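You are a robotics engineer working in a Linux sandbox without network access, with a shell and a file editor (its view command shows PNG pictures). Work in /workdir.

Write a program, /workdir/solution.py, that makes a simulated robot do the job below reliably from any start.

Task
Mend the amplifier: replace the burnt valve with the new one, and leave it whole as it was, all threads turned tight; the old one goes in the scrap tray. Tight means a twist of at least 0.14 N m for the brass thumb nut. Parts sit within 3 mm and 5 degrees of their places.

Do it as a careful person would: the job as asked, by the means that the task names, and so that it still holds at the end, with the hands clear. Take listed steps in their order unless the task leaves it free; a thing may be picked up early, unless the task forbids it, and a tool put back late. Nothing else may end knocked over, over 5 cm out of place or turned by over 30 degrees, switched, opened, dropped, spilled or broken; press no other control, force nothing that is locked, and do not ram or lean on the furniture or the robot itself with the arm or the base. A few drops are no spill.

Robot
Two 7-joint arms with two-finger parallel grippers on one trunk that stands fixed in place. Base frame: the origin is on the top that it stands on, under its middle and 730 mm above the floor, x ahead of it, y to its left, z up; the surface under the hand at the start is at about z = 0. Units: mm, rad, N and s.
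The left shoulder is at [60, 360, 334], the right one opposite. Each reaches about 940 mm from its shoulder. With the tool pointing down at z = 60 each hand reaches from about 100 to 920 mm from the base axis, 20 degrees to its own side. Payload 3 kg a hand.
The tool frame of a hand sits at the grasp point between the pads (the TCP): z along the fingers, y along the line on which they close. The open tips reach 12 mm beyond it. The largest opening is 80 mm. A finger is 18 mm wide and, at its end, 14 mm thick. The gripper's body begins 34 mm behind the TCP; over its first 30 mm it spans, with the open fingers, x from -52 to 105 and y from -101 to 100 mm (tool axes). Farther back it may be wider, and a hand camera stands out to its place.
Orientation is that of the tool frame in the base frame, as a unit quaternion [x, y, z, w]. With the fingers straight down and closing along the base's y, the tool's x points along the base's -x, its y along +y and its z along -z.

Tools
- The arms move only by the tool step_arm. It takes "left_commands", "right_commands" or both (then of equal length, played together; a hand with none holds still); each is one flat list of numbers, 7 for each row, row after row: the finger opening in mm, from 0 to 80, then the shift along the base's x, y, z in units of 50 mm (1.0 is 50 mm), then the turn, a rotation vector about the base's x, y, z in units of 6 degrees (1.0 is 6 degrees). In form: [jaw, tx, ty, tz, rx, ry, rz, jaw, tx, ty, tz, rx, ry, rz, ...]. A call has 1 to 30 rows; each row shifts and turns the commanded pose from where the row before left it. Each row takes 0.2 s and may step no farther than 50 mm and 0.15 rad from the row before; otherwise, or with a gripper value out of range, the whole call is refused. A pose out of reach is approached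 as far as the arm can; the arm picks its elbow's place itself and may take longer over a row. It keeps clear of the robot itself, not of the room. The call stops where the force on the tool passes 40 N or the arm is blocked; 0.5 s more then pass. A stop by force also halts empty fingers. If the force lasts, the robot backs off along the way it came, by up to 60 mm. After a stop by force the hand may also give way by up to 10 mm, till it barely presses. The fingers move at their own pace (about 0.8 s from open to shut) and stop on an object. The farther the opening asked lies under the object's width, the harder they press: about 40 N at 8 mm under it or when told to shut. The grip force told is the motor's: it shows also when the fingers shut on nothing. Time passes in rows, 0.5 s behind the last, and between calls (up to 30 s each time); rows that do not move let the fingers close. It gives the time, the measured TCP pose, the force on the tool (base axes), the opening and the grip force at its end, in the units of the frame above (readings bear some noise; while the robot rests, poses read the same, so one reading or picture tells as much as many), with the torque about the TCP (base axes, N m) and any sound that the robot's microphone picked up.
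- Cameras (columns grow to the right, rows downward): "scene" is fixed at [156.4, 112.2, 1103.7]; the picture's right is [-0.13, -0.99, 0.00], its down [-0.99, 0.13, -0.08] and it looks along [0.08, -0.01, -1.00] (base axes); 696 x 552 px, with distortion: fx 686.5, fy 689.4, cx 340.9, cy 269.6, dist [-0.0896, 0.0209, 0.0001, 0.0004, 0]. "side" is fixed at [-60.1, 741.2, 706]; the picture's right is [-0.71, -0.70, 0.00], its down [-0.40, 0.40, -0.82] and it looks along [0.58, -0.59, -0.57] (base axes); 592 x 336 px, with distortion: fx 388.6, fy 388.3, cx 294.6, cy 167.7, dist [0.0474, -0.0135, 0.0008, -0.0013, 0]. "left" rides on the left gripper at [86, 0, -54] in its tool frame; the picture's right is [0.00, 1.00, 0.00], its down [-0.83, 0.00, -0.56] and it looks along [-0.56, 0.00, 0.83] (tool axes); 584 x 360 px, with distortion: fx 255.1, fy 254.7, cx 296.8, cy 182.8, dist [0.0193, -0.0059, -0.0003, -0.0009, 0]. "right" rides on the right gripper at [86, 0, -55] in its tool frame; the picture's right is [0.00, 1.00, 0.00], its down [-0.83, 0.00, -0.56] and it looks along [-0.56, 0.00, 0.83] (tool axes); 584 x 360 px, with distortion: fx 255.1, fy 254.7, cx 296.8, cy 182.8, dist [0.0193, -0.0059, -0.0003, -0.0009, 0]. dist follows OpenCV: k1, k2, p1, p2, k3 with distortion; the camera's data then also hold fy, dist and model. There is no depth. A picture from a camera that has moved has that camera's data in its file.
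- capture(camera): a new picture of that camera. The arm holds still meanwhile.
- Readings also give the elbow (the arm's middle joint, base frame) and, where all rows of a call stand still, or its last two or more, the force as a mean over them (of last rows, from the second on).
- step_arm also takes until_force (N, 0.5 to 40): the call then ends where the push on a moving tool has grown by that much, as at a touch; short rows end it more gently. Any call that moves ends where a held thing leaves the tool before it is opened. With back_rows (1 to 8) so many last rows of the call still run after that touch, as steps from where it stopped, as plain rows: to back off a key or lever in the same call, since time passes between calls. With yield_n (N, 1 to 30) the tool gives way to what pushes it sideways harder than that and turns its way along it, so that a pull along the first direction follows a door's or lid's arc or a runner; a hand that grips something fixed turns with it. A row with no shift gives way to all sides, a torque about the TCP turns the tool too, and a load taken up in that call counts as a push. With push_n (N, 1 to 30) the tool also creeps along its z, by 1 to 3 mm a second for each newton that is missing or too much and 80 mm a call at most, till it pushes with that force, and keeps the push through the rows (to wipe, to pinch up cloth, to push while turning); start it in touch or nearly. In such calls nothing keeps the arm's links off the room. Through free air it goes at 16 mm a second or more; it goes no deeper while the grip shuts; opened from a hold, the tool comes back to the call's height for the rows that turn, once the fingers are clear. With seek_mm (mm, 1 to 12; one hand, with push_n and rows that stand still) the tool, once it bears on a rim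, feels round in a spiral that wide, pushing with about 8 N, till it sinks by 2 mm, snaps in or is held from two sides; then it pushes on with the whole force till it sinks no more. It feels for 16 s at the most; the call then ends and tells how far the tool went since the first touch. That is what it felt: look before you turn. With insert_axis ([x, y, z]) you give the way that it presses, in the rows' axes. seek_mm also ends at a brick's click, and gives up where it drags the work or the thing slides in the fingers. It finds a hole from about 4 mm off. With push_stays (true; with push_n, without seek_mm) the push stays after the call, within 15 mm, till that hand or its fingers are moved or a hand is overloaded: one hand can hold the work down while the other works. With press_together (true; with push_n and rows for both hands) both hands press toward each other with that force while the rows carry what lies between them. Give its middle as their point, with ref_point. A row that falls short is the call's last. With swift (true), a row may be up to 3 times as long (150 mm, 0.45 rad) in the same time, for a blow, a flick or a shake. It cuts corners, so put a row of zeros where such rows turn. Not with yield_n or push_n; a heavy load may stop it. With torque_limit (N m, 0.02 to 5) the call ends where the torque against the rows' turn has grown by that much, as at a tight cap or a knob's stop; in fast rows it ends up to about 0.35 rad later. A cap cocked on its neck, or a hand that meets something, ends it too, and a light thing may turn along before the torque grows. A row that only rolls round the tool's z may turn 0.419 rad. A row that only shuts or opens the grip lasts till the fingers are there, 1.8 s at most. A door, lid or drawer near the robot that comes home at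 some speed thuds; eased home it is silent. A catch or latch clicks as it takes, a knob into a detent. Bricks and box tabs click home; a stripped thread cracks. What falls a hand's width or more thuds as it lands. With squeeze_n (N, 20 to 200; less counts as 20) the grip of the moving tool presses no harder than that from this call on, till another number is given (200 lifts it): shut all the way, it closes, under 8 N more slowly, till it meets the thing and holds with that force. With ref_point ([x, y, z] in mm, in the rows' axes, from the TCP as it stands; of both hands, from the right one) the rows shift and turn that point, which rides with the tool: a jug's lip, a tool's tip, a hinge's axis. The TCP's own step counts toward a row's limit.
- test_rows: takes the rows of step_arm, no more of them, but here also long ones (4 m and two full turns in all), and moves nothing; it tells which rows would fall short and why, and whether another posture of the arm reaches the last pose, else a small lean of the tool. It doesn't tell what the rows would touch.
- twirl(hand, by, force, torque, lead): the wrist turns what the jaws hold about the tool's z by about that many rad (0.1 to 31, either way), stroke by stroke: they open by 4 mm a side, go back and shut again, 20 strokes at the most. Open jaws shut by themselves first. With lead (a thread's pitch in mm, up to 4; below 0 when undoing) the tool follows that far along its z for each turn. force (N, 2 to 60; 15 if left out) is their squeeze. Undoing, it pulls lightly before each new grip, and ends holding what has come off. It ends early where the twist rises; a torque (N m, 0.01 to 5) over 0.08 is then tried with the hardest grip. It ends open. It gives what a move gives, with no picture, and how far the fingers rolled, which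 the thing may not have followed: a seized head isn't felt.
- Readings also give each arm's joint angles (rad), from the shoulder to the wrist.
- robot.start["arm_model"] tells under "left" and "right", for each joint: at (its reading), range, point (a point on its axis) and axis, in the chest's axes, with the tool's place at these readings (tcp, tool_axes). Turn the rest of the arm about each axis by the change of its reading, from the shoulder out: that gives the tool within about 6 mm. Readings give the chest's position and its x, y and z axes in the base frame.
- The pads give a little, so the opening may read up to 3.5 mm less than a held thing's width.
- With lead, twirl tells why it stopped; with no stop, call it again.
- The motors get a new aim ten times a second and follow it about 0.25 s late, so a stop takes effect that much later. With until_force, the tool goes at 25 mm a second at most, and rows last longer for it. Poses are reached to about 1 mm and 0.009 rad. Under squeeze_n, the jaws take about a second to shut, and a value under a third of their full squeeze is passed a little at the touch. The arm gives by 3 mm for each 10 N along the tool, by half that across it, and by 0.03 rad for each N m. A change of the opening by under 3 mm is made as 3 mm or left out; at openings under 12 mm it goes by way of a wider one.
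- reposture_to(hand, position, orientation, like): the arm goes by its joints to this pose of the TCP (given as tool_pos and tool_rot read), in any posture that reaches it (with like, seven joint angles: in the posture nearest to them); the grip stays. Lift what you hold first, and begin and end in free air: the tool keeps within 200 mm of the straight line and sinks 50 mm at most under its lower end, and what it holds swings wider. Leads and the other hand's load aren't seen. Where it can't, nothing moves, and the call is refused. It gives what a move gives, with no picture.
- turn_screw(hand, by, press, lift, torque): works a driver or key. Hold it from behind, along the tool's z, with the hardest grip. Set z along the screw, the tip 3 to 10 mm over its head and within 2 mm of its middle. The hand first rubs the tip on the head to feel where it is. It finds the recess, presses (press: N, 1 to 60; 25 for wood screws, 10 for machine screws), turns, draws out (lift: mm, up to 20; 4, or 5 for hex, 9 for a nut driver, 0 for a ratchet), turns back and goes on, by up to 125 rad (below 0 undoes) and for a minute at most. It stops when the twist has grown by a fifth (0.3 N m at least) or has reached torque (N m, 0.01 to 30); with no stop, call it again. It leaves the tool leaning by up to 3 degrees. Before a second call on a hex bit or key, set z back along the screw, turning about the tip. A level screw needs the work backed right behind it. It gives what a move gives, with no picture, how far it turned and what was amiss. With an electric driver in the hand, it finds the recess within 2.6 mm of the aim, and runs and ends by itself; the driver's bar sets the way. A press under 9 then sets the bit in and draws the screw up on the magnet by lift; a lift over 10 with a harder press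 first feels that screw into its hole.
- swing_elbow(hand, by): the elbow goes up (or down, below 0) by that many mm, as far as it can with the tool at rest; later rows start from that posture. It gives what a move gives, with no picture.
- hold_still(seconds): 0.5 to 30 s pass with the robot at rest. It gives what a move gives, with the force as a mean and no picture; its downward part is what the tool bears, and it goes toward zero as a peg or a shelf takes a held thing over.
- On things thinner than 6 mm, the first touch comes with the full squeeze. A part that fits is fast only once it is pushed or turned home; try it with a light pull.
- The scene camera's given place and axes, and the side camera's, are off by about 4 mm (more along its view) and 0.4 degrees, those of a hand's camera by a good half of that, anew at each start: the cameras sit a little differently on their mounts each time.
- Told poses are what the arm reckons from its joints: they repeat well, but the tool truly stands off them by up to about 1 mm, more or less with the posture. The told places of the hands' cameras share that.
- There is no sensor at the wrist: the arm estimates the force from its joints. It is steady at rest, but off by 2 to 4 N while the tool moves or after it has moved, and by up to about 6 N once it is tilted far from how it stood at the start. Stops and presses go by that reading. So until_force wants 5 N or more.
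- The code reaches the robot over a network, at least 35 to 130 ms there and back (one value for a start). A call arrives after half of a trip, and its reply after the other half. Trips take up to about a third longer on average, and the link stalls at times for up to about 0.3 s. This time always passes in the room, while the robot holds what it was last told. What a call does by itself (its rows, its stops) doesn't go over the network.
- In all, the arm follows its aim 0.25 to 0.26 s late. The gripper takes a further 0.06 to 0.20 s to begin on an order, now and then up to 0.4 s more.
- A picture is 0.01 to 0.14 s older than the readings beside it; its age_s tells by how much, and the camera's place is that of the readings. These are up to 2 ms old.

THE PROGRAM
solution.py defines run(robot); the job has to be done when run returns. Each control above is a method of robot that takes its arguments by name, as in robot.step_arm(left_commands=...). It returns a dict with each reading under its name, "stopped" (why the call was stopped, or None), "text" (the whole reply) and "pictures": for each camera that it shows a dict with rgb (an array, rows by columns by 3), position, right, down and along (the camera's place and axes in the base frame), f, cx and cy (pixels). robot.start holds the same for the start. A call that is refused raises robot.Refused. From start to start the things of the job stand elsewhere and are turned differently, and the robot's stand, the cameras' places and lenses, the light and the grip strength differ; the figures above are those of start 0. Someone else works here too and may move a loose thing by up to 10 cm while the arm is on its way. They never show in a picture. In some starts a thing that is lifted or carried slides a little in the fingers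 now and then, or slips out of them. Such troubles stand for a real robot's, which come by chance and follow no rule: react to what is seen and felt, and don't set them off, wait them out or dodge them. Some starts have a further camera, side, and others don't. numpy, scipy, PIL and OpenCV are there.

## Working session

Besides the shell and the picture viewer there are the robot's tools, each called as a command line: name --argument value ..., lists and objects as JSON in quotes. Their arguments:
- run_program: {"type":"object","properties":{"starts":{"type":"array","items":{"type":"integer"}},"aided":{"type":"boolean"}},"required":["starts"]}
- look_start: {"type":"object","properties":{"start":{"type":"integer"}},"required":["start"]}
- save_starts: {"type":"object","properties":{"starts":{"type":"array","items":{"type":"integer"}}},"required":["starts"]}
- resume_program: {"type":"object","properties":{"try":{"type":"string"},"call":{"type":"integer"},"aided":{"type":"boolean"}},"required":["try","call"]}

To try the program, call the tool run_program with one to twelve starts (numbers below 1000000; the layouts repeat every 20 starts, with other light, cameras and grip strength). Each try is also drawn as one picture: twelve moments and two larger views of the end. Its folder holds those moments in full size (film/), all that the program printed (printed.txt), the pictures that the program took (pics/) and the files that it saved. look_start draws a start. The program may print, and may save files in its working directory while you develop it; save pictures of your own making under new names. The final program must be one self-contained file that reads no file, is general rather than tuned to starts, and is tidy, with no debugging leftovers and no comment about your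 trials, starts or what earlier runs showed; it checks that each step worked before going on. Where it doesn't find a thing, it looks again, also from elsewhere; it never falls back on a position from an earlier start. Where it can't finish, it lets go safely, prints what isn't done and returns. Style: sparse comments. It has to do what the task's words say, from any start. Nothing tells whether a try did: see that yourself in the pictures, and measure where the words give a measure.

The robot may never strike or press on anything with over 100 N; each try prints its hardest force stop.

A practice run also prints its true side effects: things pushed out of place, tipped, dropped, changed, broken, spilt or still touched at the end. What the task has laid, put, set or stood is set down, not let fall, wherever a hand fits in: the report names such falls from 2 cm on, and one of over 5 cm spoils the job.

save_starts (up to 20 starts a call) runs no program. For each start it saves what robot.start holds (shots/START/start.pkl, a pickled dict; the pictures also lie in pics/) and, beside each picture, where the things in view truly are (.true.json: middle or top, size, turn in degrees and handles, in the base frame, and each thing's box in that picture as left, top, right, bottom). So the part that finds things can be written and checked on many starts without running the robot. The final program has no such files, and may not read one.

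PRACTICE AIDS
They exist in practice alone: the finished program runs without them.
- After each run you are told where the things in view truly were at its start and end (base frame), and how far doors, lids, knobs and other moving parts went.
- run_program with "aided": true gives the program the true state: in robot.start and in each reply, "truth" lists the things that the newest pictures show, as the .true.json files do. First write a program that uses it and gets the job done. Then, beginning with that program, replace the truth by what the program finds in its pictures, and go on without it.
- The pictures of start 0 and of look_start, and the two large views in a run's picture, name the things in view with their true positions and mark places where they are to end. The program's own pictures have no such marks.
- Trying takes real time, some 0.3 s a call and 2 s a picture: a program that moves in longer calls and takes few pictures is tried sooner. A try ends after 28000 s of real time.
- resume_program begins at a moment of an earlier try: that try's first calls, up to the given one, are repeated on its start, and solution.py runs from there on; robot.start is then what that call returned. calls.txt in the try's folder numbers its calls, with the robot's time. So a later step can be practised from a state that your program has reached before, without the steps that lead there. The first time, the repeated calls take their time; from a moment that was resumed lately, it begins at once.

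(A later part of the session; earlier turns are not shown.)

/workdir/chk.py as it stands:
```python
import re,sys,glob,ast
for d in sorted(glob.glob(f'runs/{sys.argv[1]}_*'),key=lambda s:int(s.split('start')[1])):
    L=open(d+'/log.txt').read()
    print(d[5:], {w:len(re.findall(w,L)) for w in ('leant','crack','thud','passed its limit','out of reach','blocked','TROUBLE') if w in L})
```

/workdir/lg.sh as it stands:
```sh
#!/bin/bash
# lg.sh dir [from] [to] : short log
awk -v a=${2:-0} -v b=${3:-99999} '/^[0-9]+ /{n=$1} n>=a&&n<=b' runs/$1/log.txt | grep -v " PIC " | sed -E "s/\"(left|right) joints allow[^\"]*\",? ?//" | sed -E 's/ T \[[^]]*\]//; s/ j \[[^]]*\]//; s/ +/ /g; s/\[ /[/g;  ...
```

run_program --starts '[160,161,162,163,164,165,166,167,168,169,170,171]' --aided true

```text
start 160: the program ran to its end; ended at 756 s after 490 calls; force stops 0; side effects: none; picture: runs/057_start160/film.png
truly, at the start (base frame, mm): valve cage middle [352.0, 125.0, 117.0], turned -90.0 degrees; new valve middle [389.0, 397.0, 25.0], turned -123.0 degrees; output valve middle [352.0, 125.0, 93.0], turned -90.0 degrees; rectifier valve middle [352.0, 69.0, 90.0], turned -90.0 degrees; valve shield middle [352.0, 181.0, 98.0], turned -90.0 degrees; brass thumb nut middle [352.0, 249.0, 70.0], turned -90.0 degrees; brass thumb nut middle [352.0, 1.0, 70.0], turned -90.0 degrees; scrap tray top [439.0, -165.0, 14.0], turned -90.0 degrees; scrap tray middle [439.0, -165.0, 24.0], turned -90.0 degrees; leaflet middle [604.0, 125.0, 143.0], turned -90.0 degrees; amplifier chassis middle [385.0, 125.0, 66.0], turned -90.0 degrees
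truly, at the end (base frame, mm): valve cage middle [353.0, 124.0, 117.0], turned -90.0 degrees; new valve middle [353.0, 181.0, 88.0], turned -89.0 degrees; output valve middle [353.0, 125.0, 93.0], turned -90.0 degrees; rectifier valve middle [353.0, 69.0, 90.0], turned -90.0 degrees; valve shield middle [353.0, 181.0, 98.0], turned -90.0 degrees; brass thumb nut middle [353.0, 249.0, 70.0], turned -169.0 degrees; brass thumb nut middle [353.0, 1.0, 70.0], turned -105.0 degrees; burnt valve middle [434.0, -170.0, 28.0], turned -155.0 degrees; scrap tray top [440.0, -165.0, 14.0], turned -90.0 degrees

start 161: the program ran to its end; ended at 764 s after 500 calls; force stops 0; side effects: none; picture: runs/057_start161/film.png
truly, at the start (base frame, mm): valve cage middle [352.0, 75.0, 117.0], turned -90.0 degrees; new valve middle [261.0, 184.0, 25.0], turned -173.0 degrees; output valve middle [352.0, 75.0, 93.0], turned -90.0 degrees; rectifier valve middle [352.0, 19.0, 90.0], turned -90.0 degrees; valve shield middle [352.0, 131.0, 98.0], turned -90.0 degrees; brass thumb nut middle [352.0, 199.0, 70.0], turned -90.0 degrees; brass thumb nut middle [352.0, -49.0, 70.0], turned -90.0 degrees; scrap tray top [439.0, -215.0, 14.0], turned -90.0 degrees; leaflet middle [604.0, 75.0, 143.0], turned -90.0 degrees; scrap tray middle [439.0, -215.0, 24.0], turned -90.0 degrees; amplifier chassis middle [385.0, 75.0, 66.0], turned -90.0 degrees
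truly, at the end (base frame, mm): valve cage middle [352.0, 75.0, 117.0], turned -90.0 degrees; new valve middle [353.0, 131.0, 88.0], turned -90.0 degrees; output valve middle [353.0, 75.0, 93.0], turned -90.0 degrees; rectifier valve middle [353.0, 19.0, 90.0], turned -90.0 degrees; valve shield middle [353.0, 131.0, 98.0], turned -89.0 degrees; brass thumb nut middle [353.0, 199.0, 70.0], turned -56.0 degrees; brass thumb nut middle [353.0, -49.0, 70.0], turned -159.0 degrees; burnt valve middle [431.0, -216.0, 28.0], turned -155.0 degrees; scrap tray top [439.0, -215.0, 14.0], turned -90.0 degrees

start 162: the program ran to its end; ended at 788 s after 501 calls; force stops 0; side effects: none; picture: runs/057_start162/film.png
truly, at the start (base frame, mm): valve cage middle [352.0, 75.0, 117.0], turned -90.0 degrees; new valve middle [353.0, 257.0, 25.0], turned -56.0 degrees; output valve middle [352.0, 75.0, 93.0], turned -90.0 degrees; rectifier valve middle [352.0, 19.0, 90.0], turned -90.0 degrees; valve shield middle [352.0, 131.0, 98.0], turned -90.0 degrees; brass thumb nut middle [352.0, 199.0, 70.0], turned -90.0 degrees; brass thumb nut middle [352.0, -49.0, 70.0], turned -90.0 degrees; scrap tray top [439.0, -215.0, 14.0], turned -90.0 degrees; leaflet middle [604.0, 75.0, 143.0], turned -90.0 degrees; amplifier chassis middle [385.0, 75.0, 66.0], turned -90.0 degrees; scrap tray middle [439.0, -215.0, 24.0], turned -90.0 degrees; blue job board middle [440.0, 75.0, 13.0], turned -90.0 degrees
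truly, at the end (base frame, mm): valve cage middle [353.0, 74.0, 117.0], turned -90.0 degrees; new valve middle [353.0, 131.0, 88.0], turned -89.0 degrees; output valve middle [352.0, 75.0, 93.0], turned -90.0 degrees; rectifier valve middle [353.0, 19.0, 90.0], turned -90.0 degrees; valve shield middle [352.0, 131.0, 98.0], turned -90.0 degrees; brass thumb nut middle [352.0, 199.0, 70.0], turned -124.0 degrees; brass thumb nut middle [353.0, -49.0, 70.0], turned -122.0 degrees; burnt valve middle [441.0, -231.0, 28.0], turned -155.0 degrees; scrap tray top [439.0, -215.0, 14.0], turned -90.0 degrees

start 163: the program ran to its end; ended at 767 s after 487 calls; force stops 0; side effects: none; picture: runs/057_start163/film.png
truly, at the start (base frame, mm): valve cage middle [352.0, 25.0, 117.0], turned -90.0 degrees; new valve middle [391.0, 294.0, 25.0], turned 89.0 degrees; output valve middle [352.0, 25.0, 93.0], turned -90.0 degrees; rectifier valve middle [352.0, -31.0, 90.0], turned -90.0 degrees; valve shield middle [352.0, 81.0, 98.0], turned -90.0 degrees; brass thumb nut middle [352.0, 149.0, 70.0], turned -90.0 degrees; scrap tray top [439.0, -265.0, 14.0], turned -90.0 degrees; leaflet middle [604.0, 25.0, 143.0], turned -90.0 degrees; scrap tray middle [439.0, -265.0, 24.0], turned -90.0 degrees; amplifier chassis middle [385.0, 25.0, 66.0], turned -90.0 degrees
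truly, at the end (base frame, mm): valve cage middle [353.0, 26.0, 117.0], turned -90.0 degrees; output valve middle [353.0, 25.0, 93.0], turned -90.0 degrees; rectifier valve middle [353.0, -31.0, 90.0], turned -90.0 degrees; valve shield middle [353.0, 81.0, 98.0], turned -90.0 degrees; brass thumb nut middle [353.0, 149.0, 70.0], turned 141.0 degrees; brass thumb nut middle [353.0, -99.0, 70.0], turned 45.0 degrees; burnt valve middle [441.0, -259.0, 29.0], turned -72.0 degrees; scrap tray top [440.0, -265.0, 14.0], turned -90.0 degrees

start 164: the program ran to its end; ended at 781 s after 522 calls; force stops 0; side effects: none; picture: runs/057_start164/film.png
truly, at the start (base frame, mm): valve cage middle [352.0, 75.0, 117.0], turned -90.0 degrees; new valve middle [268.0, 166.0, 25.0], turned -68.0 degrees; output valve middle [352.0, 75.0, 93.0], turned -90.0 degrees; rectifier valve middle [352.0, 19.0, 90.0], turned -90.0 degrees; valve shield middle [352.0, 131.0, 98.0], turned -90.0 degrees; brass thumb nut middle [352.0, 199.0, 70.0], turned -90.0 degrees; brass thumb nut middle [353.0, -49.0, 70.0], turned -90.0 degrees; scrap tray top [440.0, -215.0, 14.0], turned -90.0 degrees; leaflet middle [604.0, 75.0, 143.0], turned -90.0 degrees; amplifier chassis middle [385.0, 75.0, 66.0], turned -90.0 degrees
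truly, at the end (base frame, mm): valve cage middle [353.0, 74.0, 117.0], turned -90.0 degrees; new valve middle [353.0, 131.0, 88.0], turned -90.0 degrees; output valve middle [353.0, 75.0, 93.0], turned -90.0 degrees; rectifier valve middle [353.0, 19.0, 90.0], turned -90.0 degrees; valve shield middle [353.0, 131.0, 98.0], turned -90.0 degrees; brass thumb nut middle [353.0, 199.0, 70.0], turned 87.0 degrees; brass thumb nut middle [353.0, -49.0, 70.0], turned 78.0 degrees; burnt valve middle [435.0, -222.0, 28.0], turned -154.0 degrees; scrap tray top [440.0, -215.0, 14.0], turned -90.0 degrees
! 307 ['put_on_shield', 'travel'] a part slipped out of the hand

start 165: the program ran to its end; ended at 752 s after 496 calls; force stops 0; side effects: none; picture: runs/057_start165/film.png
truly, at the start (base frame, mm): valve cage middle [352.0, 75.0, 117.0], turned -90.0 degrees; new valve middle [255.0, 154.0, 25.0], turned 155.0 degrees; output valve middle [352.0, 75.0, 93.0], turned -90.0 degrees; rectifier valve middle [352.0, 19.0, 90.0], turned -90.0 degrees; valve shield middle [352.0, 131.0, 98.0], turned -90.0 degrees; brass thumb nut middle [352.0, 199.0, 70.0], turned -90.0 degrees; brass thumb nut middle [353.0, -49.0, 70.0], turned -90.0 degrees; scrap tray top [440.0, -215.0, 14.0], turned -90.0 degrees; leaflet middle [604.0, 75.0, 143.0], turned -90.0 degrees
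truly, at the end (base frame, mm): valve cage middle [353.0, 75.0, 117.0], turned -90.0 degrees; new valve middle [353.0, 131.0, 88.0], turned -89.0 degrees; output valve middle [353.0, 75.0, 93.0], turned -90.0 degrees; rectifier valve middle [352.0, 19.0, 90.0], turned -90.0 degrees; valve shield middle [353.0, 131.0, 98.0], turned -90.0 degrees; brass thumb nut middle [353.0, 199.0, 70.0], turned -25.0 degrees; brass thumb nut middle [352.0, -49.0, 70.0], turned -109.0 degrees; burnt valve middle [425.0, -217.0, 29.0], turned -158.0 degrees; scrap tray top [440.0, -215.0, 14.0], turned -90.0 degrees

start 166: the program ran to its end; ended at 791 s after 520 calls; force stops 0; side effects: none; picture: runs/057_start166/film.png
truly, at the start (base frame, mm): valve cage middle [352.0, 25.0, 117.0], turned -90.0 degrees; new valve middle [262.0, 155.0, 25.0], turned 53.0 degrees; output valve middle [352.0, 25.0, 93.0], turned -90.0 degrees; rectifier valve middle [352.0, -31.0, 90.0], turned -90.0 degrees; valve shield middle [352.0, 81.0, 98.0], turned -90.0 degrees; brass thumb nut middle [352.0, 149.0, 70.0], turned -90.0 degrees; brass thumb nut middle [352.0, -99.0, 70.0], turned -90.0 degrees; scrap tray top [439.0, -265.0, 14.0], turned -90.0 degrees; scrap tray middle [439.0, -265.0, 24.0], turned -90.0 degrees; leaflet middle [604.0, 25.0, 143.0], turned -90.0 degrees
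truly, at the end (base frame, mm): valve cage middle [353.0, 25.0, 117.0], turned -90.0 degrees; new valve middle [352.0, 81.0, 87.0], turned -90.0 degrees; output valve middle [352.0, 25.0, 93.0], turned -90.0 degrees; rectifier valve middle [353.0, -31.0, 90.0], turned -90.0 degrees; valve shield middle [352.0, 81.0, 98.0], turned -104.0 degrees; brass thumb nut middle [352.0, 149.0, 70.0], turned -146.0 degrees; brass thumb nut middle [353.0, -99.0, 70.0], turned -70.0 degrees; burnt valve middle [437.0, -259.0, 29.0], turned -72.0 degrees; scrap tray top [439.0, -265.0, 14.0], turned -90.0 degrees
! 175 ['take_off_shield', 'set_shield_down'] a part slipped out of the hand

start 167: the program ran to its end; ended at 787 s after 499 calls; force stops 0; side effects: none; picture: runs/057_start167/film.png
truly, at the start (base frame, mm): valve cage middle [352.0, 75.0, 117.0], turned -90.0 degrees; new valve middle [386.0, 324.0, 25.0], turned -87.0 degrees; output valve middle [352.0, 75.0, 93.0], turned -90.0 degrees; rectifier valve middle [352.0, 19.0, 90.0], turned -90.0 degrees; valve shield middle [352.0, 131.0, 98.0], turned -90.0 degrees; brass thumb nut middle [352.0, 199.0, 70.0], turned -90.0 degrees; brass thumb nut middle [352.0, -49.0, 70.0], turned -90.0 degrees; scrap tray top [439.0, -215.0, 14.0], turned -90.0 degrees; leaflet middle [604.0, 75.0, 143.0], turned -90.0 degrees; amplifier chassis middle [385.0, 75.0, 66.0], turned -90.0 degrees; scrap tray middle [439.0, -215.0, 24.0], turned -90.0 degrees; blue job board middle [440.0, 75.0, 13.0], turned -90.0 degrees
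truly, at the end (base frame, mm): valve cage middle [352.0, 75.0, 117.0], turned -90.0 degrees; new valve middle [353.0, 131.0, 88.0], turned -90.0 degrees; output valve middle [353.0, 75.0, 93.0], turned -90.0 degrees; rectifier valve middle [353.0, 19.0, 90.0], turned -90.0 degrees; valve shield middle [353.0, 131.0, 98.0], turned -90.0 degrees; brass thumb nut middle [353.0, 199.0, 70.0], turned -138.0 degrees; brass thumb nut middle [353.0, -49.0, 70.0], turned -161.0 degrees; burnt valve middle [430.0, -212.0, 28.0], turned -152.0 degrees; scrap tray top [439.0, -215.0, 14.0], turned -90.0 degrees

start 168: the program ran to its end; ended at 761 s after 497 calls; force stops 0; side effects: none; picture: runs/057_start168/film.png
truly, at the start (base frame, mm): valve cage middle [352.0, 25.0, 117.0], turned -90.0 degrees; new valve middle [358.0, 267.0, 25.0], turned -133.0 degrees; output valve middle [352.0, 25.0, 93.0], turned -90.0 degrees; valve shield middle [352.0, 81.0, 98.0], turned -90.0 degrees; brass thumb nut middle [352.0, 149.0, 70.0], turned -90.0 degrees; brass thumb nut middle [352.0, -99.0, 70.0], turned -90.0 degrees; scrap tray top [439.0, -265.0, 14.0], turned -90.0 degrees; leaflet middle [604.0, 25.0, 143.0], turned -90.0 degrees; amplifier chassis middle [385.0, 25.0, 66.0], turned -90.0 degrees; scrap tray middle [439.0, -265.0, 24.0], turned -90.0 degrees; blue job board middle [440.0, 25.0, 13.0], turned -90.0 degrees
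truly, at the end (base frame, mm): valve cage middle [353.0, 25.0, 117.0], turned -90.0 degrees; new valve middle [352.0, 81.0, 87.0], turned -90.0 degrees; output valve middle [352.0, 25.0, 93.0], turned -90.0 degrees; rectifier valve middle [352.0, -31.0, 90.0], turned -90.0 degrees; valve shield middle [352.0, 81.0, 98.0], turned -90.0 degrees; brass thumb nut middle [352.0, 149.0, 70.0], turned -132.0 degrees; brass thumb nut middle [353.0, -99.0, 70.0], turned 135.0 degrees; burnt valve middle [433.0, -275.0, 28.0], turned -154.0 degrees; scrap tray top [440.0, -265.0, 14.0], turned -90.0 degrees

start 169: the program ran to its end; ended at 737 s after 495 calls; force stops 0; side effects: none; picture: runs/057_start169/film.png
truly, at the start (base frame, mm): valve cage middle [352.0, 125.0, 117.0], turned -90.0 degrees; new valve middle [338.0, 370.0, 25.0], turned 54.0 degrees; output valve middle [352.0, 125.0, 93.0], turned -90.0 degrees; rectifier valve middle [352.0, 69.0, 90.0], turned -90.0 degrees; valve shield middle [352.0, 181.0, 98.0], turned -90.0 degrees; brass thumb nut middle [352.0, 249.0, 70.0], turned -90.0 degrees; brass thumb nut middle [352.0, 1.0, 70.0], turned -90.0 degrees; scrap tray top [440.0, -165.0, 14.0], turned -90.0 degrees; scrap tray middle [440.0, -165.0, 24.0], turned -90.0 degrees; leaflet middle [604.0, 125.0, 143.0], turned -90.0 degrees; amplifier chassis middle [385.0, 125.0, 66.0], turned -90.0 degrees; blue job board middle [440.0, 125.0, 13.0], turned -90.0 degrees
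truly, at the end (base frame, mm): valve cage middle [353.0, 124.0, 117.0], turned -90.0 degrees; new valve middle [353.0, 181.0, 88.0], turned -90.0 degrees; output valve middle [353.0, 125.0, 93.0], turned -90.0 degrees; rectifier valve middle [353.0, 69.0, 90.0], turned -90.0 degrees; valve shield middle [353.0, 181.0, 98.0], turned -89.0 degrees; brass thumb nut middle [353.0, 249.0, 70.0], turned 2.0 degrees; brass thumb nut middle [353.0, 1.0, 70.0], turned -22.0 degrees; burnt valve middle [434.0, -168.0, 28.0], turned -153.0 degrees; scrap tray top [440.0, -165.0, 14.0], turned -90.0 degrees

start 170: the program ran to its end; ended at 791 s after 497 calls; force stops 0; side effects: none; picture: runs/057_start170/film.png
truly, at the start (base frame, mm): valve cage middle [352.0, 75.0, 117.0], turned -90.0 degrees; new valve middle [373.0, 374.0, 25.0], turned -60.0 degrees; output valve middle [352.0, 75.0, 93.0], turned -90.0 degrees; rectifier valve middle [352.0, 19.0, 90.0], turned -90.0 degrees; valve shield middle [352.0, 131.0, 98.0], turned -90.0 degrees; brass thumb nut middle [352.0, 199.0, 70.0], turned -90.0 degrees; brass thumb nut middle [352.0, -49.0, 70.0], turned -90.0 degrees; scrap tray top [439.0, -215.0, 14.0], turned -90.0 degrees; leaflet middle [604.0, 75.0, 143.0], turned -90.0 degrees; amplifier chassis middle [385.0, 75.0, 66.0], turned -90.0 degrees; scrap tray middle [439.0, -215.0, 24.0], turned -90.0 degrees
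truly, at the end (base frame, mm): valve cage middle [352.0, 75.0, 117.0], turned -90.0 degrees; new valve middle [352.0, 131.0, 88.0], turned -90.0 degrees; output valve middle [352.0, 75.0, 93.0], turned -90.0 degrees; rectifier valve middle [352.0, 19.0, 90.0], turned -90.0 degrees; valve shield middle [352.0, 131.0, 98.0], turned -91.0 degrees; brass thumb nut middle [352.0, 199.0, 70.0], turned 80.0 degrees; brass thumb nut middle [352.0, -49.0, 70.0], turned -136.0 degrees; burnt valve middle [433.0, -219.0, 28.0], turned -154.0 degrees; scrap tray top [440.0, -215.0, 14.0], turned -90.0 degrees

start 171: the program ran to its end; ended at 758 s after 495 calls; force stops 0; side effects: none; picture: runs/057_start171/film.png
truly, at the start (base frame, mm): valve cage middle [352.0, 75.0, 117.0], turned -90.0 degrees; new valve middle [337.0, 367.0, 25.0], turned 105.0 degrees; output valve middle [352.0, 75.0, 93.0], turned -90.0 degrees; rectifier valve middle [352.0, 19.0, 90.0], turned -90.0 degrees; valve shield middle [352.0, 131.0, 98.0], turned -90.0 degrees; brass thumb nut middle [352.0, 199.0, 70.0], turned -90.0 degrees; brass thumb nut middle [352.0, -49.0, 70.0], turned -90.0 degrees; scrap tray top [439.0, -215.0, 14.0], turned -90.0 degrees; scrap tray middle [439.0, -215.0, 24.0], turned -90.0 degrees; leaflet middle [604.0, 75.0, 143.0], turned -90.0 degrees
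truly, at the end (base frame, mm): valve cage middle [353.0, 74.0, 117.0], turned -90.0 degrees; new valve middle [352.0, 131.0, 88.0], turned -90.0 degrees; output valve middle [352.0, 75.0, 93.0], turned -90.0 degrees; rectifier valve middle [352.0, 19.0, 90.0], turned -90.0 degrees; valve shield middle [352.0, 131.0, 98.0], turned -90.0 degrees; brass thumb nut middle [352.0, 199.0, 70.0], turned -96.0 degrees; brass thumb nut middle [353.0, -49.0, 70.0], turned -95.0 degrees; burnt valve middle [434.0, -215.0, 28.0], turned -153.0 degrees; scrap tray top [440.0, -215.0, 14.0], turned -90.0 degrees
```

run_program --starts '[172,173,174,175,176,177,178,179,192,193,196,198]' --aided true

```text
start 172: the program ran to its end; ended at 614 s after 386 calls; force stops 0; side effects: none; picture: runs/058_start172/film.png
truly, at the start (base frame, mm): valve cage middle [352.0, 75.0, 117.0], turned -90.0 degrees; new valve middle [253.0, 147.0, 25.0], turned -111.0 degrees; output valve middle [352.0, 75.0, 93.0], turned -90.0 degrees; rectifier valve middle [352.0, 19.0, 90.0], turned -90.0 degrees; valve shield middle [352.0, 131.0, 98.0], turned -90.0 degrees; brass thumb nut middle [352.0, 199.0, 70.0], turned -90.0 degrees; brass thumb nut middle [352.0, -49.0, 70.0], turned -90.0 degrees; scrap tray top [439.0, -215.0, 14.0], turned -90.0 degrees; leaflet middle [604.0, 75.0, 143.0], turned -90.0 degrees; amplifier chassis middle [385.0, 75.0, 66.0], turned -90.0 degrees; blue job board middle [440.0, 75.0, 13.0], turned -90.0 degrees; scrap tray middle [439.0, -215.0, 24.0], turned -90.0 degrees
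truly, at the end (base frame, mm): valve cage middle [244.0, -166.0, 67.0], turned -90.0 degrees; new valve middle [353.0, 130.0, 87.0], turned -88.0 degrees; output valve middle [353.0, 75.0, 93.0], turned -90.0 degrees; rectifier valve middle [353.0, 19.0, 90.0], turned -90.0 degrees; valve shield middle [547.0, -237.0, 48.0], turned 153.0 degrees; brass thumb nut middle [380.0, 210.0, 67.0], turned 66.0 degrees; brass thumb nut middle [381.0, -57.0, 67.0], turned 6.0 degrees; burnt valve middle [434.0, -217.0, 28.0], turned -157.0 degrees; scrap tray top [439.0, -215.0, 14.0], turned -90.0 degrees
! 282 ['put_on_shield', 'take_shield'] the shield wasn't found
! 346 ['put_on_shield', 'stand_shield_up'] the shield wasn't found
! 352 ['put_on_shield', 'stand_shield_up'] the shield wasn't found
! 358 ['put_on_shield', 'stand_shield_up'] the shield wasn't found
! 364 ['put_on_shield', 'stand_shield_up'] the shield wasn't found
! 370 ['put_on_shield', 'stand_shield_up'] the shield wasn't found
! 376 ['put_on_shield', 'stand_shield_up'] the shield wasn't found
! 382 ['put_on_shield', 'stand_shield_up'] the shield wasn't found
Stopped because the shield wasn't found. Not done: put on the shield; put on the cage; screw on the right nut; screw on the left nut

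start 173: the program ran to its end; ended at 724 s after 479 calls; force stops 0; side effects: none; picture: runs/058_start173/film.png
truly, at the start (base frame, mm): valve cage middle [352.0, 75.0, 117.0], turned -90.0 degrees; new valve middle [297.0, 283.0, 25.0], turned 60.0 degrees; output valve middle [352.0, 75.0, 93.0], turned -90.0 degrees; rectifier valve middle [352.0, 19.0, 90.0], turned -90.0 degrees; valve shield middle [352.0, 131.0, 98.0], turned -90.0 degrees; brass thumb nut middle [352.0, 199.0, 70.0], turned -90.0 degrees; brass thumb nut middle [352.0, -49.0, 70.0], turned -90.0 degrees; scrap tray top [439.0, -215.0, 14.0], turned -90.0 degrees; leaflet middle [604.0, 75.0, 143.0], turned -90.0 degrees; amplifier chassis middle [385.0, 75.0, 66.0], turned -90.0 degrees; scrap tray middle [439.0, -215.0, 24.0], turned -90.0 degrees; blue job board middle [440.0, 75.0, 13.0], turned -90.0 degrees
truly, at the end (base frame, mm): valve cage middle [352.0, 75.0, 117.0], turned -90.0 degrees; new valve middle [353.0, 131.0, 88.0], turned -90.0 degrees; output valve middle [353.0, 75.0, 93.0], turned -90.0 degrees; rectifier valve middle [353.0, 19.0, 90.0], turned -90.0 degrees; valve shield middle [353.0, 131.0, 98.0], turned -90.0 degrees; brass thumb nut middle [353.0, 199.0, 70.0], turned 0.0 degrees; brass thumb nut middle [353.0, -49.0, 70.0], turned -47.0 degrees; burnt valve middle [433.0, -220.0, 28.0], turned -153.0 degrees; scrap tray top [440.0, -215.0, 14.0], turned -90.0 degrees

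start 174: the program ran to its end; ended at 757 s after 509 calls; force stops 0; side effects: none; picture: runs/058_start174/film.png
truly, at the start (base frame, mm): valve cage middle [352.0, 75.0, 117.0], turned -90.0 degrees; new valve middle [356.0, 353.0, 25.0], turned 150.0 degrees; output valve middle [352.0, 75.0, 93.0], turned -90.0 degrees; rectifier valve middle [352.0, 19.0, 90.0], turned -90.0 degrees; valve shield middle [352.0, 131.0, 98.0], turned -90.0 degrees; brass thumb nut middle [352.0, 199.0, 70.0], turned -90.0 degrees; brass thumb nut middle [352.0, -49.0, 70.0], turned -90.0 degrees; scrap tray top [439.0, -215.0, 14.0], turned -90.0 degrees; leaflet middle [604.0, 75.0, 143.0], turned -90.0 degrees; scrap tray middle [439.0, -215.0, 24.0], turned -90.0 degrees; amplifier chassis middle [385.0, 75.0, 66.0], turned -90.0 degrees; blue job board middle [440.0, 75.0, 13.0], turned -90.0 degrees
truly, at the end (base frame, mm): valve cage middle [354.0, 75.0, 117.0], turned -90.0 degrees; new valve middle [353.0, 131.0, 88.0], turned -91.0 degrees; output valve middle [353.0, 75.0, 93.0], turned -90.0 degrees; rectifier valve middle [353.0, 19.0, 90.0], turned -90.0 degrees; valve shield middle [353.0, 131.0, 98.0], turned -90.0 degrees; brass thumb nut middle [353.0, 199.0, 70.0], turned 122.0 degrees; brass thumb nut middle [353.0, -49.0, 70.0], turned -177.0 degrees; burnt valve middle [429.0, -211.0, 28.0], turned -157.0 degrees; scrap tray top [440.0, -215.0, 14.0], turned -90.0 degrees
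! 156 ['take_off_cage'] a part slipped out of the hand

start 175: the program ran to its end; ended at 766 s after 500 calls; force stops 0; side effects: none; picture: runs/058_start175/film.png
truly, at the start (base frame, mm): valve cage middle [352.0, 75.0, 117.0], turned -90.0 degrees; new valve middle [432.0, 372.0, 25.0], turned -25.0 degrees; output valve middle [352.0, 75.0, 93.0], turned -90.0 degrees; rectifier valve middle [352.0, 19.0, 90.0], turned -90.0 degrees; valve shield middle [352.0, 131.0, 98.0], turned -90.0 degrees; brass thumb nut middle [352.0, 199.0, 70.0], turned -90.0 degrees; brass thumb nut middle [352.0, -49.0, 70.0], turned -90.0 degrees; scrap tray top [439.0, -215.0, 14.0], turned -90.0 degrees; leaflet middle [604.0, 75.0, 143.0], turned -90.0 degrees; scrap tray middle [439.0, -215.0, 24.0], turned -90.0 degrees; amplifier chassis middle [385.0, 75.0, 66.0], turned -90.0 degrees; blue job board middle [440.0, 75.0, 13.0], turned -90.0 degrees
truly, at the end (base frame, mm): valve cage middle [353.0, 75.0, 117.0], turned -90.0 degrees; new valve middle [353.0, 131.0, 88.0], turned -90.0 degrees; output valve middle [353.0, 75.0, 93.0], turned -90.0 degrees; rectifier valve middle [353.0, 19.0, 90.0], turned -90.0 degrees; valve shield middle [353.0, 131.0, 98.0], turned -89.0 degrees; brass thumb nut middle [353.0, 199.0, 70.0], turned -156.0 degrees; brass thumb nut middle [353.0, -49.0, 70.0], turned 178.0 degrees; burnt valve middle [434.0, -218.0, 28.0], turned -156.0 degrees; scrap tray top [440.0, -215.0, 14.0], turned -90.0 degrees
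! 143 ['take_off_cage', 'set_cage_down'] a part slipped out of the hand

start 176: the program ran to its end; ended at 851 s after 553 calls; force stops 0; side effects: none; picture: runs/058_start176/film.png
truly, at the start (base frame, mm): valve cage middle [352.0, 75.0, 117.0], turned -90.0 degrees; new valve middle [392.0, 295.0, 25.0], turned 93.0 degrees; output valve middle [352.0, 75.0, 93.0], turned -90.0 degrees; rectifier valve middle [352.0, 19.0, 90.0], turned -90.0 degrees; valve shield middle [352.0, 131.0, 98.0], turned -90.0 degrees; brass thumb nut middle [352.0, 199.0, 70.0], turned -90.0 degrees; brass thumb nut middle [352.0, -49.0, 70.0], turned -90.0 degrees; scrap tray top [439.0, -215.0, 14.0], turned -90.0 degrees; leaflet middle [604.0, 75.0, 143.0], turned -90.0 degrees; scrap tray middle [439.0, -215.0, 24.0], turned -90.0 degrees
truly, at the end (base frame, mm): valve cage middle [352.0, 74.0, 117.0], turned -90.0 degrees; new valve middle [353.0, 131.0, 87.0], turned -88.0 degrees; output valve middle [352.0, 75.0, 93.0], turned -90.0 degrees; rectifier valve middle [352.0, 19.0, 90.0], turned -90.0 degrees; valve shield middle [352.0, 131.0, 98.0], turned -89.0 degrees; brass thumb nut middle [353.0, 199.0, 70.0], turned -11.0 degrees; brass thumb nut middle [352.0, -49.0, 70.0], turned 133.0 degrees; burnt valve middle [433.0, -220.0, 28.0], turned -157.0 degrees; scrap tray top [440.0, -215.0, 14.0], turned -90.0 degrees
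! 66 ['take_off_nut', 'lay_nut_down'] a part slipped out of the hand
! 352 ['put_on_cage'] the cage doesn't go on its studs

start 177: the program ran to its end; ended at 818 s after 538 calls; force stops 0; side effects: none; picture: runs/058_start177/film.png
truly, at the start (base frame, mm): valve cage middle [352.0, 125.0, 117.0], turned -90.0 degrees; new valve middle [410.0, 442.0, 25.0], turned 84.0 degrees; output valve middle [352.0, 125.0, 93.0], turned -90.0 degrees; rectifier valve middle [352.0, 69.0, 90.0], turned -90.0 degrees; valve shield middle [352.0, 181.0, 98.0], turned -90.0 degrees; brass thumb nut middle [352.0, 249.0, 70.0], turned -90.0 degrees; brass thumb nut middle [352.0, 1.0, 70.0], turned -90.0 degrees; scrap tray top [439.0, -165.0, 14.0], turned -90.0 degrees; leaflet middle [604.0, 125.0, 143.0], turned -90.0 degrees; scrap tray middle [439.0, -165.0, 24.0], turned -90.0 degrees; amplifier chassis middle [385.0, 125.0, 66.0], turned -90.0 degrees
truly, at the end (base frame, mm): valve cage middle [353.0, 126.0, 117.0], turned -90.0 degrees; new valve middle [353.0, 181.0, 87.0], turned -89.0 degrees; output valve middle [353.0, 125.0, 93.0], turned -90.0 degrees; rectifier valve middle [353.0, 69.0, 90.0], turned -90.0 degrees; valve shield middle [353.0, 181.0, 98.0], turned -90.0 degrees; brass thumb nut middle [353.0, 249.0, 70.0], turned 31.0 degrees; brass thumb nut middle [353.0, 1.0, 70.0], turned -142.0 degrees; burnt valve middle [432.0, -157.0, 29.0], turned -78.0 degrees; scrap tray top [439.0, -165.0, 14.0], turned -90.0 degrees

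start 178: the program ran to its end; ended at 761 s after 505 calls; force stops 0; side effects: none; picture: runs/058_start178/film.png
truly, at the start (base frame, mm): valve cage middle [352.0, 125.0, 117.0], turned -90.0 degrees; new valve middle [376.0, 413.0, 25.0], turned -143.0 degrees; output valve middle [352.0, 125.0, 93.0], turned -90.0 degrees; rectifier valve middle [352.0, 69.0, 90.0], turned -90.0 degrees; valve shield middle [352.0, 181.0, 98.0], turned -90.0 degrees; brass thumb nut middle [352.0, 249.0, 70.0], turned -90.0 degrees; brass thumb nut middle [352.0, 1.0, 70.0], turned -90.0 degrees; scrap tray top [439.0, -165.0, 14.0], turned -90.0 degrees; leaflet middle [604.0, 125.0, 143.0], turned -90.0 degrees; scrap tray middle [439.0, -165.0, 24.0], turned -90.0 degrees; amplifier chassis middle [385.0, 125.0, 66.0], turned -90.0 degrees
truly, at the end (base frame, mm): valve cage middle [353.0, 126.0, 117.0], turned -90.0 degrees; new valve middle [353.0, 181.0, 87.0], turned -90.0 degrees; output valve middle [353.0, 125.0, 93.0], turned -90.0 degrees; rectifier valve middle [353.0, 69.0, 90.0], turned -90.0 degrees; valve shield middle [353.0, 181.0, 98.0], turned -16.0 degrees; brass thumb nut middle [353.0, 249.0, 70.0], turned 140.0 degrees; brass thumb nut middle [353.0, 1.0, 70.0], turned 101.0 degrees; burnt valve middle [442.0, -166.0, 29.0], turned -72.0 degrees; scrap tray top [440.0, -165.0, 14.0], turned -90.0 degrees
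! 282 ['put_on_shield', 'take_shield'] the fingers missed the shield

start 179: the program ran to its end; ended at 758 s after 510 calls; force stops 0; side effects: none; picture: runs/058_start179/film.png
truly, at the start (base frame, mm): valve cage middle [352.0, 75.0, 117.0], turned -90.0 degrees; new valve middle [341.0, 285.0, 25.0], turned 145.0 degrees; output valve middle [352.0, 75.0, 93.0], turned -90.0 degrees; rectifier valve middle [352.0, 19.0, 90.0], turned -90.0 degrees; valve shield middle [352.0, 131.0, 98.0], turned -90.0 degrees; brass thumb nut middle [352.0, 199.0, 70.0], turned -90.0 degrees; brass thumb nut middle [352.0, -49.0, 70.0], turned -90.0 degrees; scrap tray top [439.0, -215.0, 14.0], turned -90.0 degrees; leaflet middle [604.0, 75.0, 143.0], turned -90.0 degrees; scrap tray middle [439.0, -215.0, 24.0], turned -90.0 degrees
truly, at the end (base frame, mm): valve cage middle [353.0, 76.0, 117.0], turned -90.0 degrees; new valve middle [353.0, 131.0, 88.0], turned -90.0 degrees; output valve middle [353.0, 75.0, 93.0], turned -90.0 degrees; rectifier valve middle [353.0, 19.0, 90.0], turned -90.0 degrees; valve shield middle [353.0, 131.0, 98.0], turned -90.0 degrees; brass thumb nut middle [353.0, 199.0, 70.0], turned -93.0 degrees; brass thumb nut middle [352.0, -49.0, 70.0], turned 56.0 degrees; burnt valve middle [440.0, -224.0, 29.0], turned -71.0 degrees; scrap tray top [439.0, -215.0, 14.0], turned -90.0 degrees

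start 192: the program ran to its end; ended at 816 s after 519 calls; force stops 0; side effects: none; picture: runs/058_start192/film.png
truly, at the start (base frame, mm): valve cage middle [352.0, 75.0, 117.0], turned -90.0 degrees; new valve middle [253.0, 147.0, 25.0], turned -111.0 degrees; output valve middle [352.0, 75.0, 93.0], turned -90.0 degrees; rectifier valve middle [352.0, 19.0, 90.0], turned -90.0 degrees; valve shield middle [352.0, 131.0, 98.0], turned -90.0 degrees; brass thumb nut middle [352.0, 199.0, 70.0], turned -90.0 degrees; brass thumb nut middle [352.0, -49.0, 70.0], turned -90.0 degrees; scrap tray top [439.0, -215.0, 14.0], turned -90.0 degrees; leaflet middle [604.0, 75.0, 143.0], turned -90.0 degrees; amplifier chassis middle [385.0, 75.0, 66.0], turned -90.0 degrees; scrap tray middle [439.0, -215.0, 24.0], turned -90.0 degrees; blue job board middle [440.0, 75.0, 13.0], turned -90.0 degrees
truly, at the end (base frame, mm): valve cage middle [353.0, 75.0, 117.0], turned -90.0 degrees; new valve middle [353.0, 131.0, 87.0], turned -90.0 degrees; output valve middle [353.0, 75.0, 93.0], turned -90.0 degrees; rectifier valve middle [353.0, 19.0, 90.0], turned -90.0 degrees; valve shield middle [353.0, 131.0, 98.0], turned -89.0 degrees; brass thumb nut middle [353.0, 199.0, 70.0], turned -155.0 degrees; brass thumb nut middle [353.0, -49.0, 70.0], turned 58.0 degrees; burnt valve middle [431.0, -200.0, 29.0], turned -72.0 degrees; scrap tray top [440.0, -214.0, 14.0], turned -90.0 degrees

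start 193: the program ran to its end; ended at 747 s after 484 calls; force stops 0; side effects: none; picture: runs/058_start193/film.png
truly, at the start (base frame, mm): valve cage middle [352.0, 75.0, 117.0], turned -90.0 degrees; new valve middle [297.0, 283.0, 25.0], turned 60.0 degrees; output valve middle [352.0, 75.0, 93.0], turned -90.0 degrees; rectifier valve middle [352.0, 19.0, 90.0], turned -90.0 degrees; valve shield middle [352.0, 131.0, 98.0], turned -90.0 degrees; brass thumb nut middle [352.0, 199.0, 70.0], turned -90.0 degrees; brass thumb nut middle [353.0, -49.0, 70.0], turned -90.0 degrees; scrap tray top [440.0, -215.0, 14.0], turned -90.0 degrees; leaflet middle [604.0, 75.0, 143.0], turned -90.0 degrees; scrap tray middle [440.0, -215.0, 24.0], turned -90.0 degrees; amplifier chassis middle [385.0, 75.0, 66.0], turned -90.0 degrees; blue job board middle [440.0, 75.0, 13.0], turned -90.0 degrees
truly, at the end (base frame, mm): valve cage middle [352.0, 76.0, 117.0], turned -90.0 degrees; new valve middle [353.0, 131.0, 89.0], turned -89.0 degrees; output valve middle [353.0, 75.0, 93.0], turned -90.0 degrees; rectifier valve middle [353.0, 19.0, 90.0], turned -90.0 degrees; valve shield middle [353.0, 131.0, 98.0], turned -89.0 degrees; brass thumb nut middle [353.0, 199.0, 70.0], turned 29.0 degrees; brass thumb nut middle [353.0, -49.0, 70.0], turned 25.0 degrees; burnt valve middle [436.0, -217.0, 28.0], turned -155.0 degrees; scrap tray top [440.0, -215.0, 14.0], turned -90.0 degrees

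start 196: the program ran to its end; ended at 751 s after 486 calls; force stops 0; side effects: none; picture: runs/058_start196/film.png
truly, at the start (base frame, mm): valve cage middle [352.0, 75.0, 117.0], turned -90.0 degrees; new valve middle [392.0, 295.0, 25.0], turned 93.0 degrees; output valve middle [352.0, 75.0, 93.0], turned -90.0 degrees; rectifier valve middle [352.0, 19.0, 90.0], turned -90.0 degrees; valve shield middle [352.0, 131.0, 98.0], turned -90.0 degrees; brass thumb nut middle [352.0, 199.0, 70.0], turned -90.0 degrees; brass thumb nut middle [352.0, -49.0, 70.0], turned -90.0 degrees; scrap tray top [439.0, -215.0, 14.0], turned -90.0 degrees; leaflet middle [604.0, 75.0, 143.0], turned -90.0 degrees; scrap tray middle [439.0, -215.0, 24.0], turned -90.0 degrees; amplifier chassis middle [385.0, 75.0, 66.0], turned -90.0 degrees
truly, at the end (base frame, mm): valve cage middle [353.0, 75.0, 117.0], turned -90.0 degrees; output valve middle [352.0, 75.0, 93.0], turned -90.0 degrees; rectifier valve middle [352.0, 19.0, 90.0], turned -90.0 degrees; valve shield middle [353.0, 131.0, 98.0], turned -90.0 degrees; brass thumb nut middle [353.0, 199.0, 70.0], turned 102.0 degrees; brass thumb nut middle [352.0, -49.0, 70.0], turned 39.0 degrees; burnt valve middle [432.0, -217.0, 28.0], turned -152.0 degrees; scrap tray top [440.0, -215.0, 14.0], turned -90.0 degrees

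start 198: the program ran to its end; ended at 767 s after 507 calls; force stops 0; side effects: none; picture: runs/058_start198/film.png
truly, at the start (base frame, mm): valve cage middle [352.0, 125.0, 117.0], turned -90.0 degrees; new valve middle [376.0, 413.0, 25.0], turned -143.0 degrees; output valve middle [352.0, 125.0, 93.0], turned -90.0 degrees; rectifier valve middle [352.0, 69.0, 90.0], turned -90.0 degrees; valve shield middle [352.0, 181.0, 98.0], turned -90.0 degrees; brass thumb nut middle [352.0, 249.0, 70.0], turned -90.0 degrees; brass thumb nut middle [352.0, 1.0, 70.0], turned -90.0 degrees; scrap tray top [439.0, -165.0, 14.0], turned -90.0 degrees; leaflet middle [604.0, 125.0, 143.0], turned -90.0 degrees; scrap tray middle [439.0, -165.0, 24.0], turned -90.0 degrees; amplifier chassis middle [385.0, 125.0, 66.0], turned -90.0 degrees; blue job board middle [440.0, 125.0, 13.0], turned -90.0 degrees
truly, at the end (base frame, mm): valve cage middle [353.0, 125.0, 117.0], turned -90.0 degrees; new valve middle [353.0, 181.0, 88.0], turned -89.0 degrees; output valve middle [353.0, 125.0, 93.0], turned -90.0 degrees; rectifier valve middle [353.0, 69.0, 90.0], turned -90.0 degrees; valve shield middle [353.0, 181.0, 98.0], turned -90.0 degrees; brass thumb nut middle [353.0, 249.0, 70.0], turned -96.0 degrees; brass thumb nut middle [353.0, 1.0, 70.0], turned -137.0 degrees; burnt valve middle [438.0, -179.0, 28.0], turned -153.0 degrees; scrap tray top [440.0, -165.0, 14.0], turned -90.0 degrees
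```

```bash
cd /workdir && python chk.py 057; python chk.py 058
```

```text
057_start160 {}
057_start161 {}
057_start162 {}
057_start163 {}
057_start164 {'thud': 1, 'TROUBLE': 1}
057_start165 {}
057_start166 {'TROUBLE': 1}
057_start167 {}
057_start168 {}
057_start169 {}
057_start170 {}
057_start171 {}
058_start172 {'TROUBLE': 8}
058_start173 {}
058_start174 {'TROUBLE': 1}
058_start175 {'TROUBLE': 1}
058_start176 {'TROUBLE': 2}
058_start177 {}
058_start178 {'TROUBLE': 1}
058_start179 {}
058_start192 {}
058_start193 {}
058_start196 {}
058_start198 {}
```

```bash
cd /workdir && W=170 ./lg.sh 058_start172 278 352 | grep -v "look_down/travel\|unwind/\|recover\|set_rod_down" ; echo; W=170 ./lg.sh 058_start193 | grep "plug_valve_in/press_home" ; grep -o "'new valve', [^)]*)" runs/058_start193/log.txt | tail -4; echo;  W=150 ./lg.sh 058_start176 | grep -A200 "^STATE 8" | grep -v "touch\b.*op\|fly" | head -40
```

```text
278 438.1 r take_shield/travel/fly at [400.2 -110.1 265.6] F [1.4 0.1 -0.4] op 56.2 0.1 
279 439.2 r take_shield/travel/fly at [400.9 -109.9 196.3] F [-0.3 -1.3 -0.2] op 56.2 0.0 
 = find_shield [398.18 -112.35 86.] <- ['[400. -110. 86.]']
281 440.3 r take_shield/travel/fly at [399.3 -110. 125.4] F [2.6 -0.9 1.5] op 56.2 0.1 
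 TRUTH [('valve shield', [357.0, -112.0, 48.0], -90.0, 0)]
 = find_shield None <- ['[400. -110. 86.]']
!!! TROUBLE ("the shield wasn't found",) ['attempt', 'put_on_shield', 'take_shield', 'need']
287 450.2 r stand_shield_up/look_for_shield/unwind reposture_to at [480.8 -360.4 399.9] F [1. -1.4 0.] op 80.0 0.1 
 TRUTH [('valve cage', [244.0, -166.0, 67.0], -90.0, 0), ('valve shield', [397.0, -113.0, 30.0], -92.0, 90)]
 = find_shield None <- ['[400. -110. 86.]']
 = find_shield [467.34 -229.5 86.] <- ['[400. -110. 86.]']
 = find_can [394. -112. -1.5 0.] <- []
 = find_shield None <- ['[394. -112. 86.]']
 = find_shield [417.76 -149.5 86.] <- ['[394. -112. 86.]']
 = find_can [392.75 -111.5 -1.88 0.] <- []
301 468.5 r plan_carry/park/fly at [379.8 -520.9 439.5] F [0.8 -2. 0.3] op 80.0 0.0 
 = plan_carry None <- []
 = reaches True <- []
 = plan_carry (<<run_path>.Arm object at 0x7fb1e41a7b10>, (0, 0, 18, 5, -12), <<run_path>.Rod object at 0x7fb1e3498c50>) <- []
303 476.0 r stand_shield_up/travel/fly at [378.5 -316.2 353.3] F [0.5 -1.3 0.9] op 48.4 0.2 
304 479.0 r stand_shield_up/travel/fly at [374.3 -112.3 265.3] F [-1.3 -1.4 0.4] op 48.4 0.1 
305 481.0 r stand_shield_up/travel/fly at [374.2 -112.8 85.4] F [-0.4 -1.1 -1.2] op 48.4 0.1 
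306 483.6 r put_on_shield/stand_shield_up/approach {'until_force': 9} at [374.3 -112.6 34.8] F [0.2 -1.9 0.7] op 48.4 0.0 
307 485.1 r stand_shield_up/take/grip {'squeeze_n': 30} at [374.3 -112.1 34.8] F [0.4 -1.9 0.6] op 39.4 27.7 
308 487.3 r attempt/put_on_shield/stand_shield_up at [374.4 -112.9 144.8] F [-0.2 -2.2 0.5] op 39.4 27.4 
 = touch 35.3 <- []
317 511.1 r stand_shield_up/look_for_shield/unwind reposture_to at [480.6 -360.2 399.7] F [0.8 -1.3 0.4] op 80.0 0.1 
 TRUTH [('valve shield', [575.0, -259.0, 30.0], 0.0, 90)]
 = find_shield None <- ['[576. -226. 86.]']
 = find_shield [525.53 -116.65 86.] <- ['[576. -226. 86.]']
 = find_can [574.5 -259.25 90.12 0.] <- []
 = find_shield None <- ['[574.5 -259.25 86.]']
 = find_shield None <- ['[574.5 -259.25 86.]']
 = find_can [575.25 -258.75 90.25 0.] <- []
327 523.9 r plan_carry/park/fly at [379.4 -520.4 440.] F [1.6 -1. -2.4] op 80.0 0.0 
 = reaches True <- []
 = plan_carry (<<run_path>.Arm object at 0x7fb1e41a7b10>, (0, 45, 17, 5, 0), <<run_path>.Rod object at 0x7fb1e3451370>) <- []
329 528.6 r stand_shield_up/travel/fly at [576.2 -279.5 266.5] F [-0.7 -0.7 0.8] op 48.0 0.1 
330 530.3 r stand_shield_up/travel/fly at [575.7 -279.2 83.7] F [-0.8 -0.6 2.3] op 48.0 0.0 
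331 532.9 r put_on_shield/stand_shield_up/approach {'until_force': 9} at [576.2 -279.7 33.4] F [-1. -0.8 0.4] op 48.0 0.0 
332 534.2 r stand_shield_up/take/grip {'squeeze_n': 30} at [576.2 -279.7 33.2] F [-1.4 -1.1 1.1] op 39.8 27.7 
333 536.4 r attempt/put_on_shield/stand_shield_up at [575.1 -279.7 143.6] F [-0.6 -0.7 -0.1] op 39.8 27.5 
 = touch 69.5 <- []
 TRUTH [('valve shield', [547.0, -237.0, 48.0], 153.0, 180)]
 = find_shield None <- ['[548. -236. 86.]']
 = find_shield [525.61 -117.57 86.] <- ['[548. -236. 86.]']
 = find_can None <- []
!!! TROUBLE ("the shield wasn't found",) ['attempt', 'put_on_shield', 'stand_shield_up', 'look_for_shield', 'need']
 = find_shield [525.79 -124.95 86.] <- ['[548. -236. 86.]']
 = find_shield None <- ['[548. -236. 86.]']
 = find_can None <- []
!!! TROUBLE ("the shield wasn't found",) ['attempt', 'put_on_shield', 'stand_shield_up', 'look_for_shield', 'need']

264 389.8 l fit_new_valve/plug_valve_in/press_home {'push_n': 10} at [353.7 129.9 118.] F [1.5 -0.7 8.1] op 26.8 34.6 
265 391.2 l fit_new_valve/plug_valve_in/press_home {'push_n': 18.0} at [353.4 129.8 114.7] F [1.4 -0.3 7.6] op 26.8 34.6 ['heard: snap']
'new valve', [350.0, 130.0, 164.0], -90.0, 2)
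'new valve', [353.0, 130.0, 89.0], -89.0, 2)
'new valve', [353.0, 130.0, 89.0], -89.0, 1)
'new valve', [353.0, 131.0, 89.0], -89.0, 1)

STATE 8 call 296
299 440.9 r use/park/unwind reposture_to at [479.6 -360.2 398.6] F [-4.6 -0.3 -1.9] op 79.9 0.0 
 TRUTH [('valve shield', [353.0, 131.0, 98.0], -90.0, 0)]
 = fit_chassis [349.46 74.72 0.12] <- ['[352.45 74.47 -0.05]']
 = find_cage [242. -160. -0.] <- ['[244. -166. -0.05]']
 = fit_cage [242.28 -167.07 -0.1] <- ['[244. -166. -0.05]']
 = find_cage [242. -164. -0.] <- ['[244. -166. -0.05]']
 = fit_cage [242.72 -167.06 -0.04] <- ['[244. -166. -0.05]']
308 455.7 l attempt/put_on_cage/approach {'until_force': 9} at [244.2 -166.4 121.2] F [-1.5 -1.3 1.2] op 39.6 0.1 
309 456.9 l put_on_cage/take/grip {'squeeze_n': 60} at [244. -166.4 121.2] F [-2.4 -1.2 1.1] op 11.8 34.6 
310 458.8 l attempt/put_on_cage at [244. -166.1 160.8] F [0.5 0. -3.5] op 11.8 34.7 
313 466.9 l attempt/put_on_cage {'until_force': 10} at [348.1 74.4 199.] F [-0.1 -1. -1.5] op 11.8 34.0 
314 467.7 l attempt/put_on_cage at [348.1 74.4 199.3] F [-0.1 -1.3 -1.5] op 11.8 34.4 
 = touch 189.8 <- []
318 478.2 l put_on_cage/g/seek {'push_n': 5, 'seek_mm': 4, 'insert_axis': [0, 0, -1]} at [350.7 69.6 182.9] F [-1.7 -1. -0.6] op 11.8 33.9 ['the left 
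 = seek 182.9 <- []
319 479.6 l attempt/put_on_cage at [349.4 74.5 198.9] F [-0.5 0.5 -0.3] op 11.8 34.0 
 = touch 186.9 <- []
325 490.4 l put_on_cage/g/seek {'push_n': 5, 'seek_mm': 4, 'insert_axis': [0, 0, -1]} at [349.1 70.1 182.8] F [0.6 0.7 -2.3] op 11.8 34.2 ['the left t
 = seek 182.8 <- []
326 491.6 l attempt/put_on_cage at [349.6 74.3 198.8] F [-0.8 -0.2 -2.] op 11.8 33.8 
 = touch 190.0 <- []
332 501.9 l put_on_cage/g/seek {'push_n': 5, 'seek_mm': 4, 'insert_axis': [0, 0, -1]} at [349.5 81.1 183.3] F [0.6 0.5 -0.6] op 11.8 34.2 ['the left t
 = seek 183.3 <- []
333 502.9 l attempt/put_on_cage at [349.5 80.2 198.7] F [0.1 -1. -2.1] op 11.8 33.8 
 = touch 189.9 <- []
337 514.2 l put_on_cage/g/seek {'push_n': 5, 'seek_mm': 4, 'insert_axis': [0, 0, -1]} at [349.4 71.6 184.1] F [1.4 -3. -1.2] op 11.8 34.5 ['the left t
 = seek 184.1 <- []
338 515.2 l attempt/put_on_cage at [349.1 69.7 199.2] F [1.4 -0.5 -3.6] op 11.8 33.8 
 = touch 190.7 <- []
342 535.2 l put_on_cage/g/seek {'push_n': 5, 'seek_mm': 4, 'insert_axis': [0, 0, -1]} at [351. 69.4 189.3] F [0.2 -0.3 5.] op 11.8 34.3 ['the left too
 = seek 189.3 <- []
343 536.2 l attempt/put_on_cage at [348.8 74.3 197.3] F [0.1 0.2 -1.5] op 11.8 34.2 
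 = touch 189.3 <- []
347 545.7 l put_on_cage/g/seek {'push_n': 5, 'seek_mm': 4, 'insert_axis': [0, 0, -1]} at [346.7 72.4 184.5] F [0. -2. -1.1] op 11.8 34.0 ['the left to
 = seek 184.5 <- []
348 546.7 l attempt/put_on_cage at [349.6 74.5 198.9] F [-1. -2.1 -1.4] op 11.8 33.9 
 = touch 189.2 <- []
352 554.9 l put_on_cage/g/seek {'push_n': 5, 'seek_mm': 4, 'insert_axis': [0, 0, -1]} at [349.7 81.6 183.1] F [0.2 -0.3 -0.8] op 11.8 34.1 ['the left 
 = seek 183.1 <- []
```

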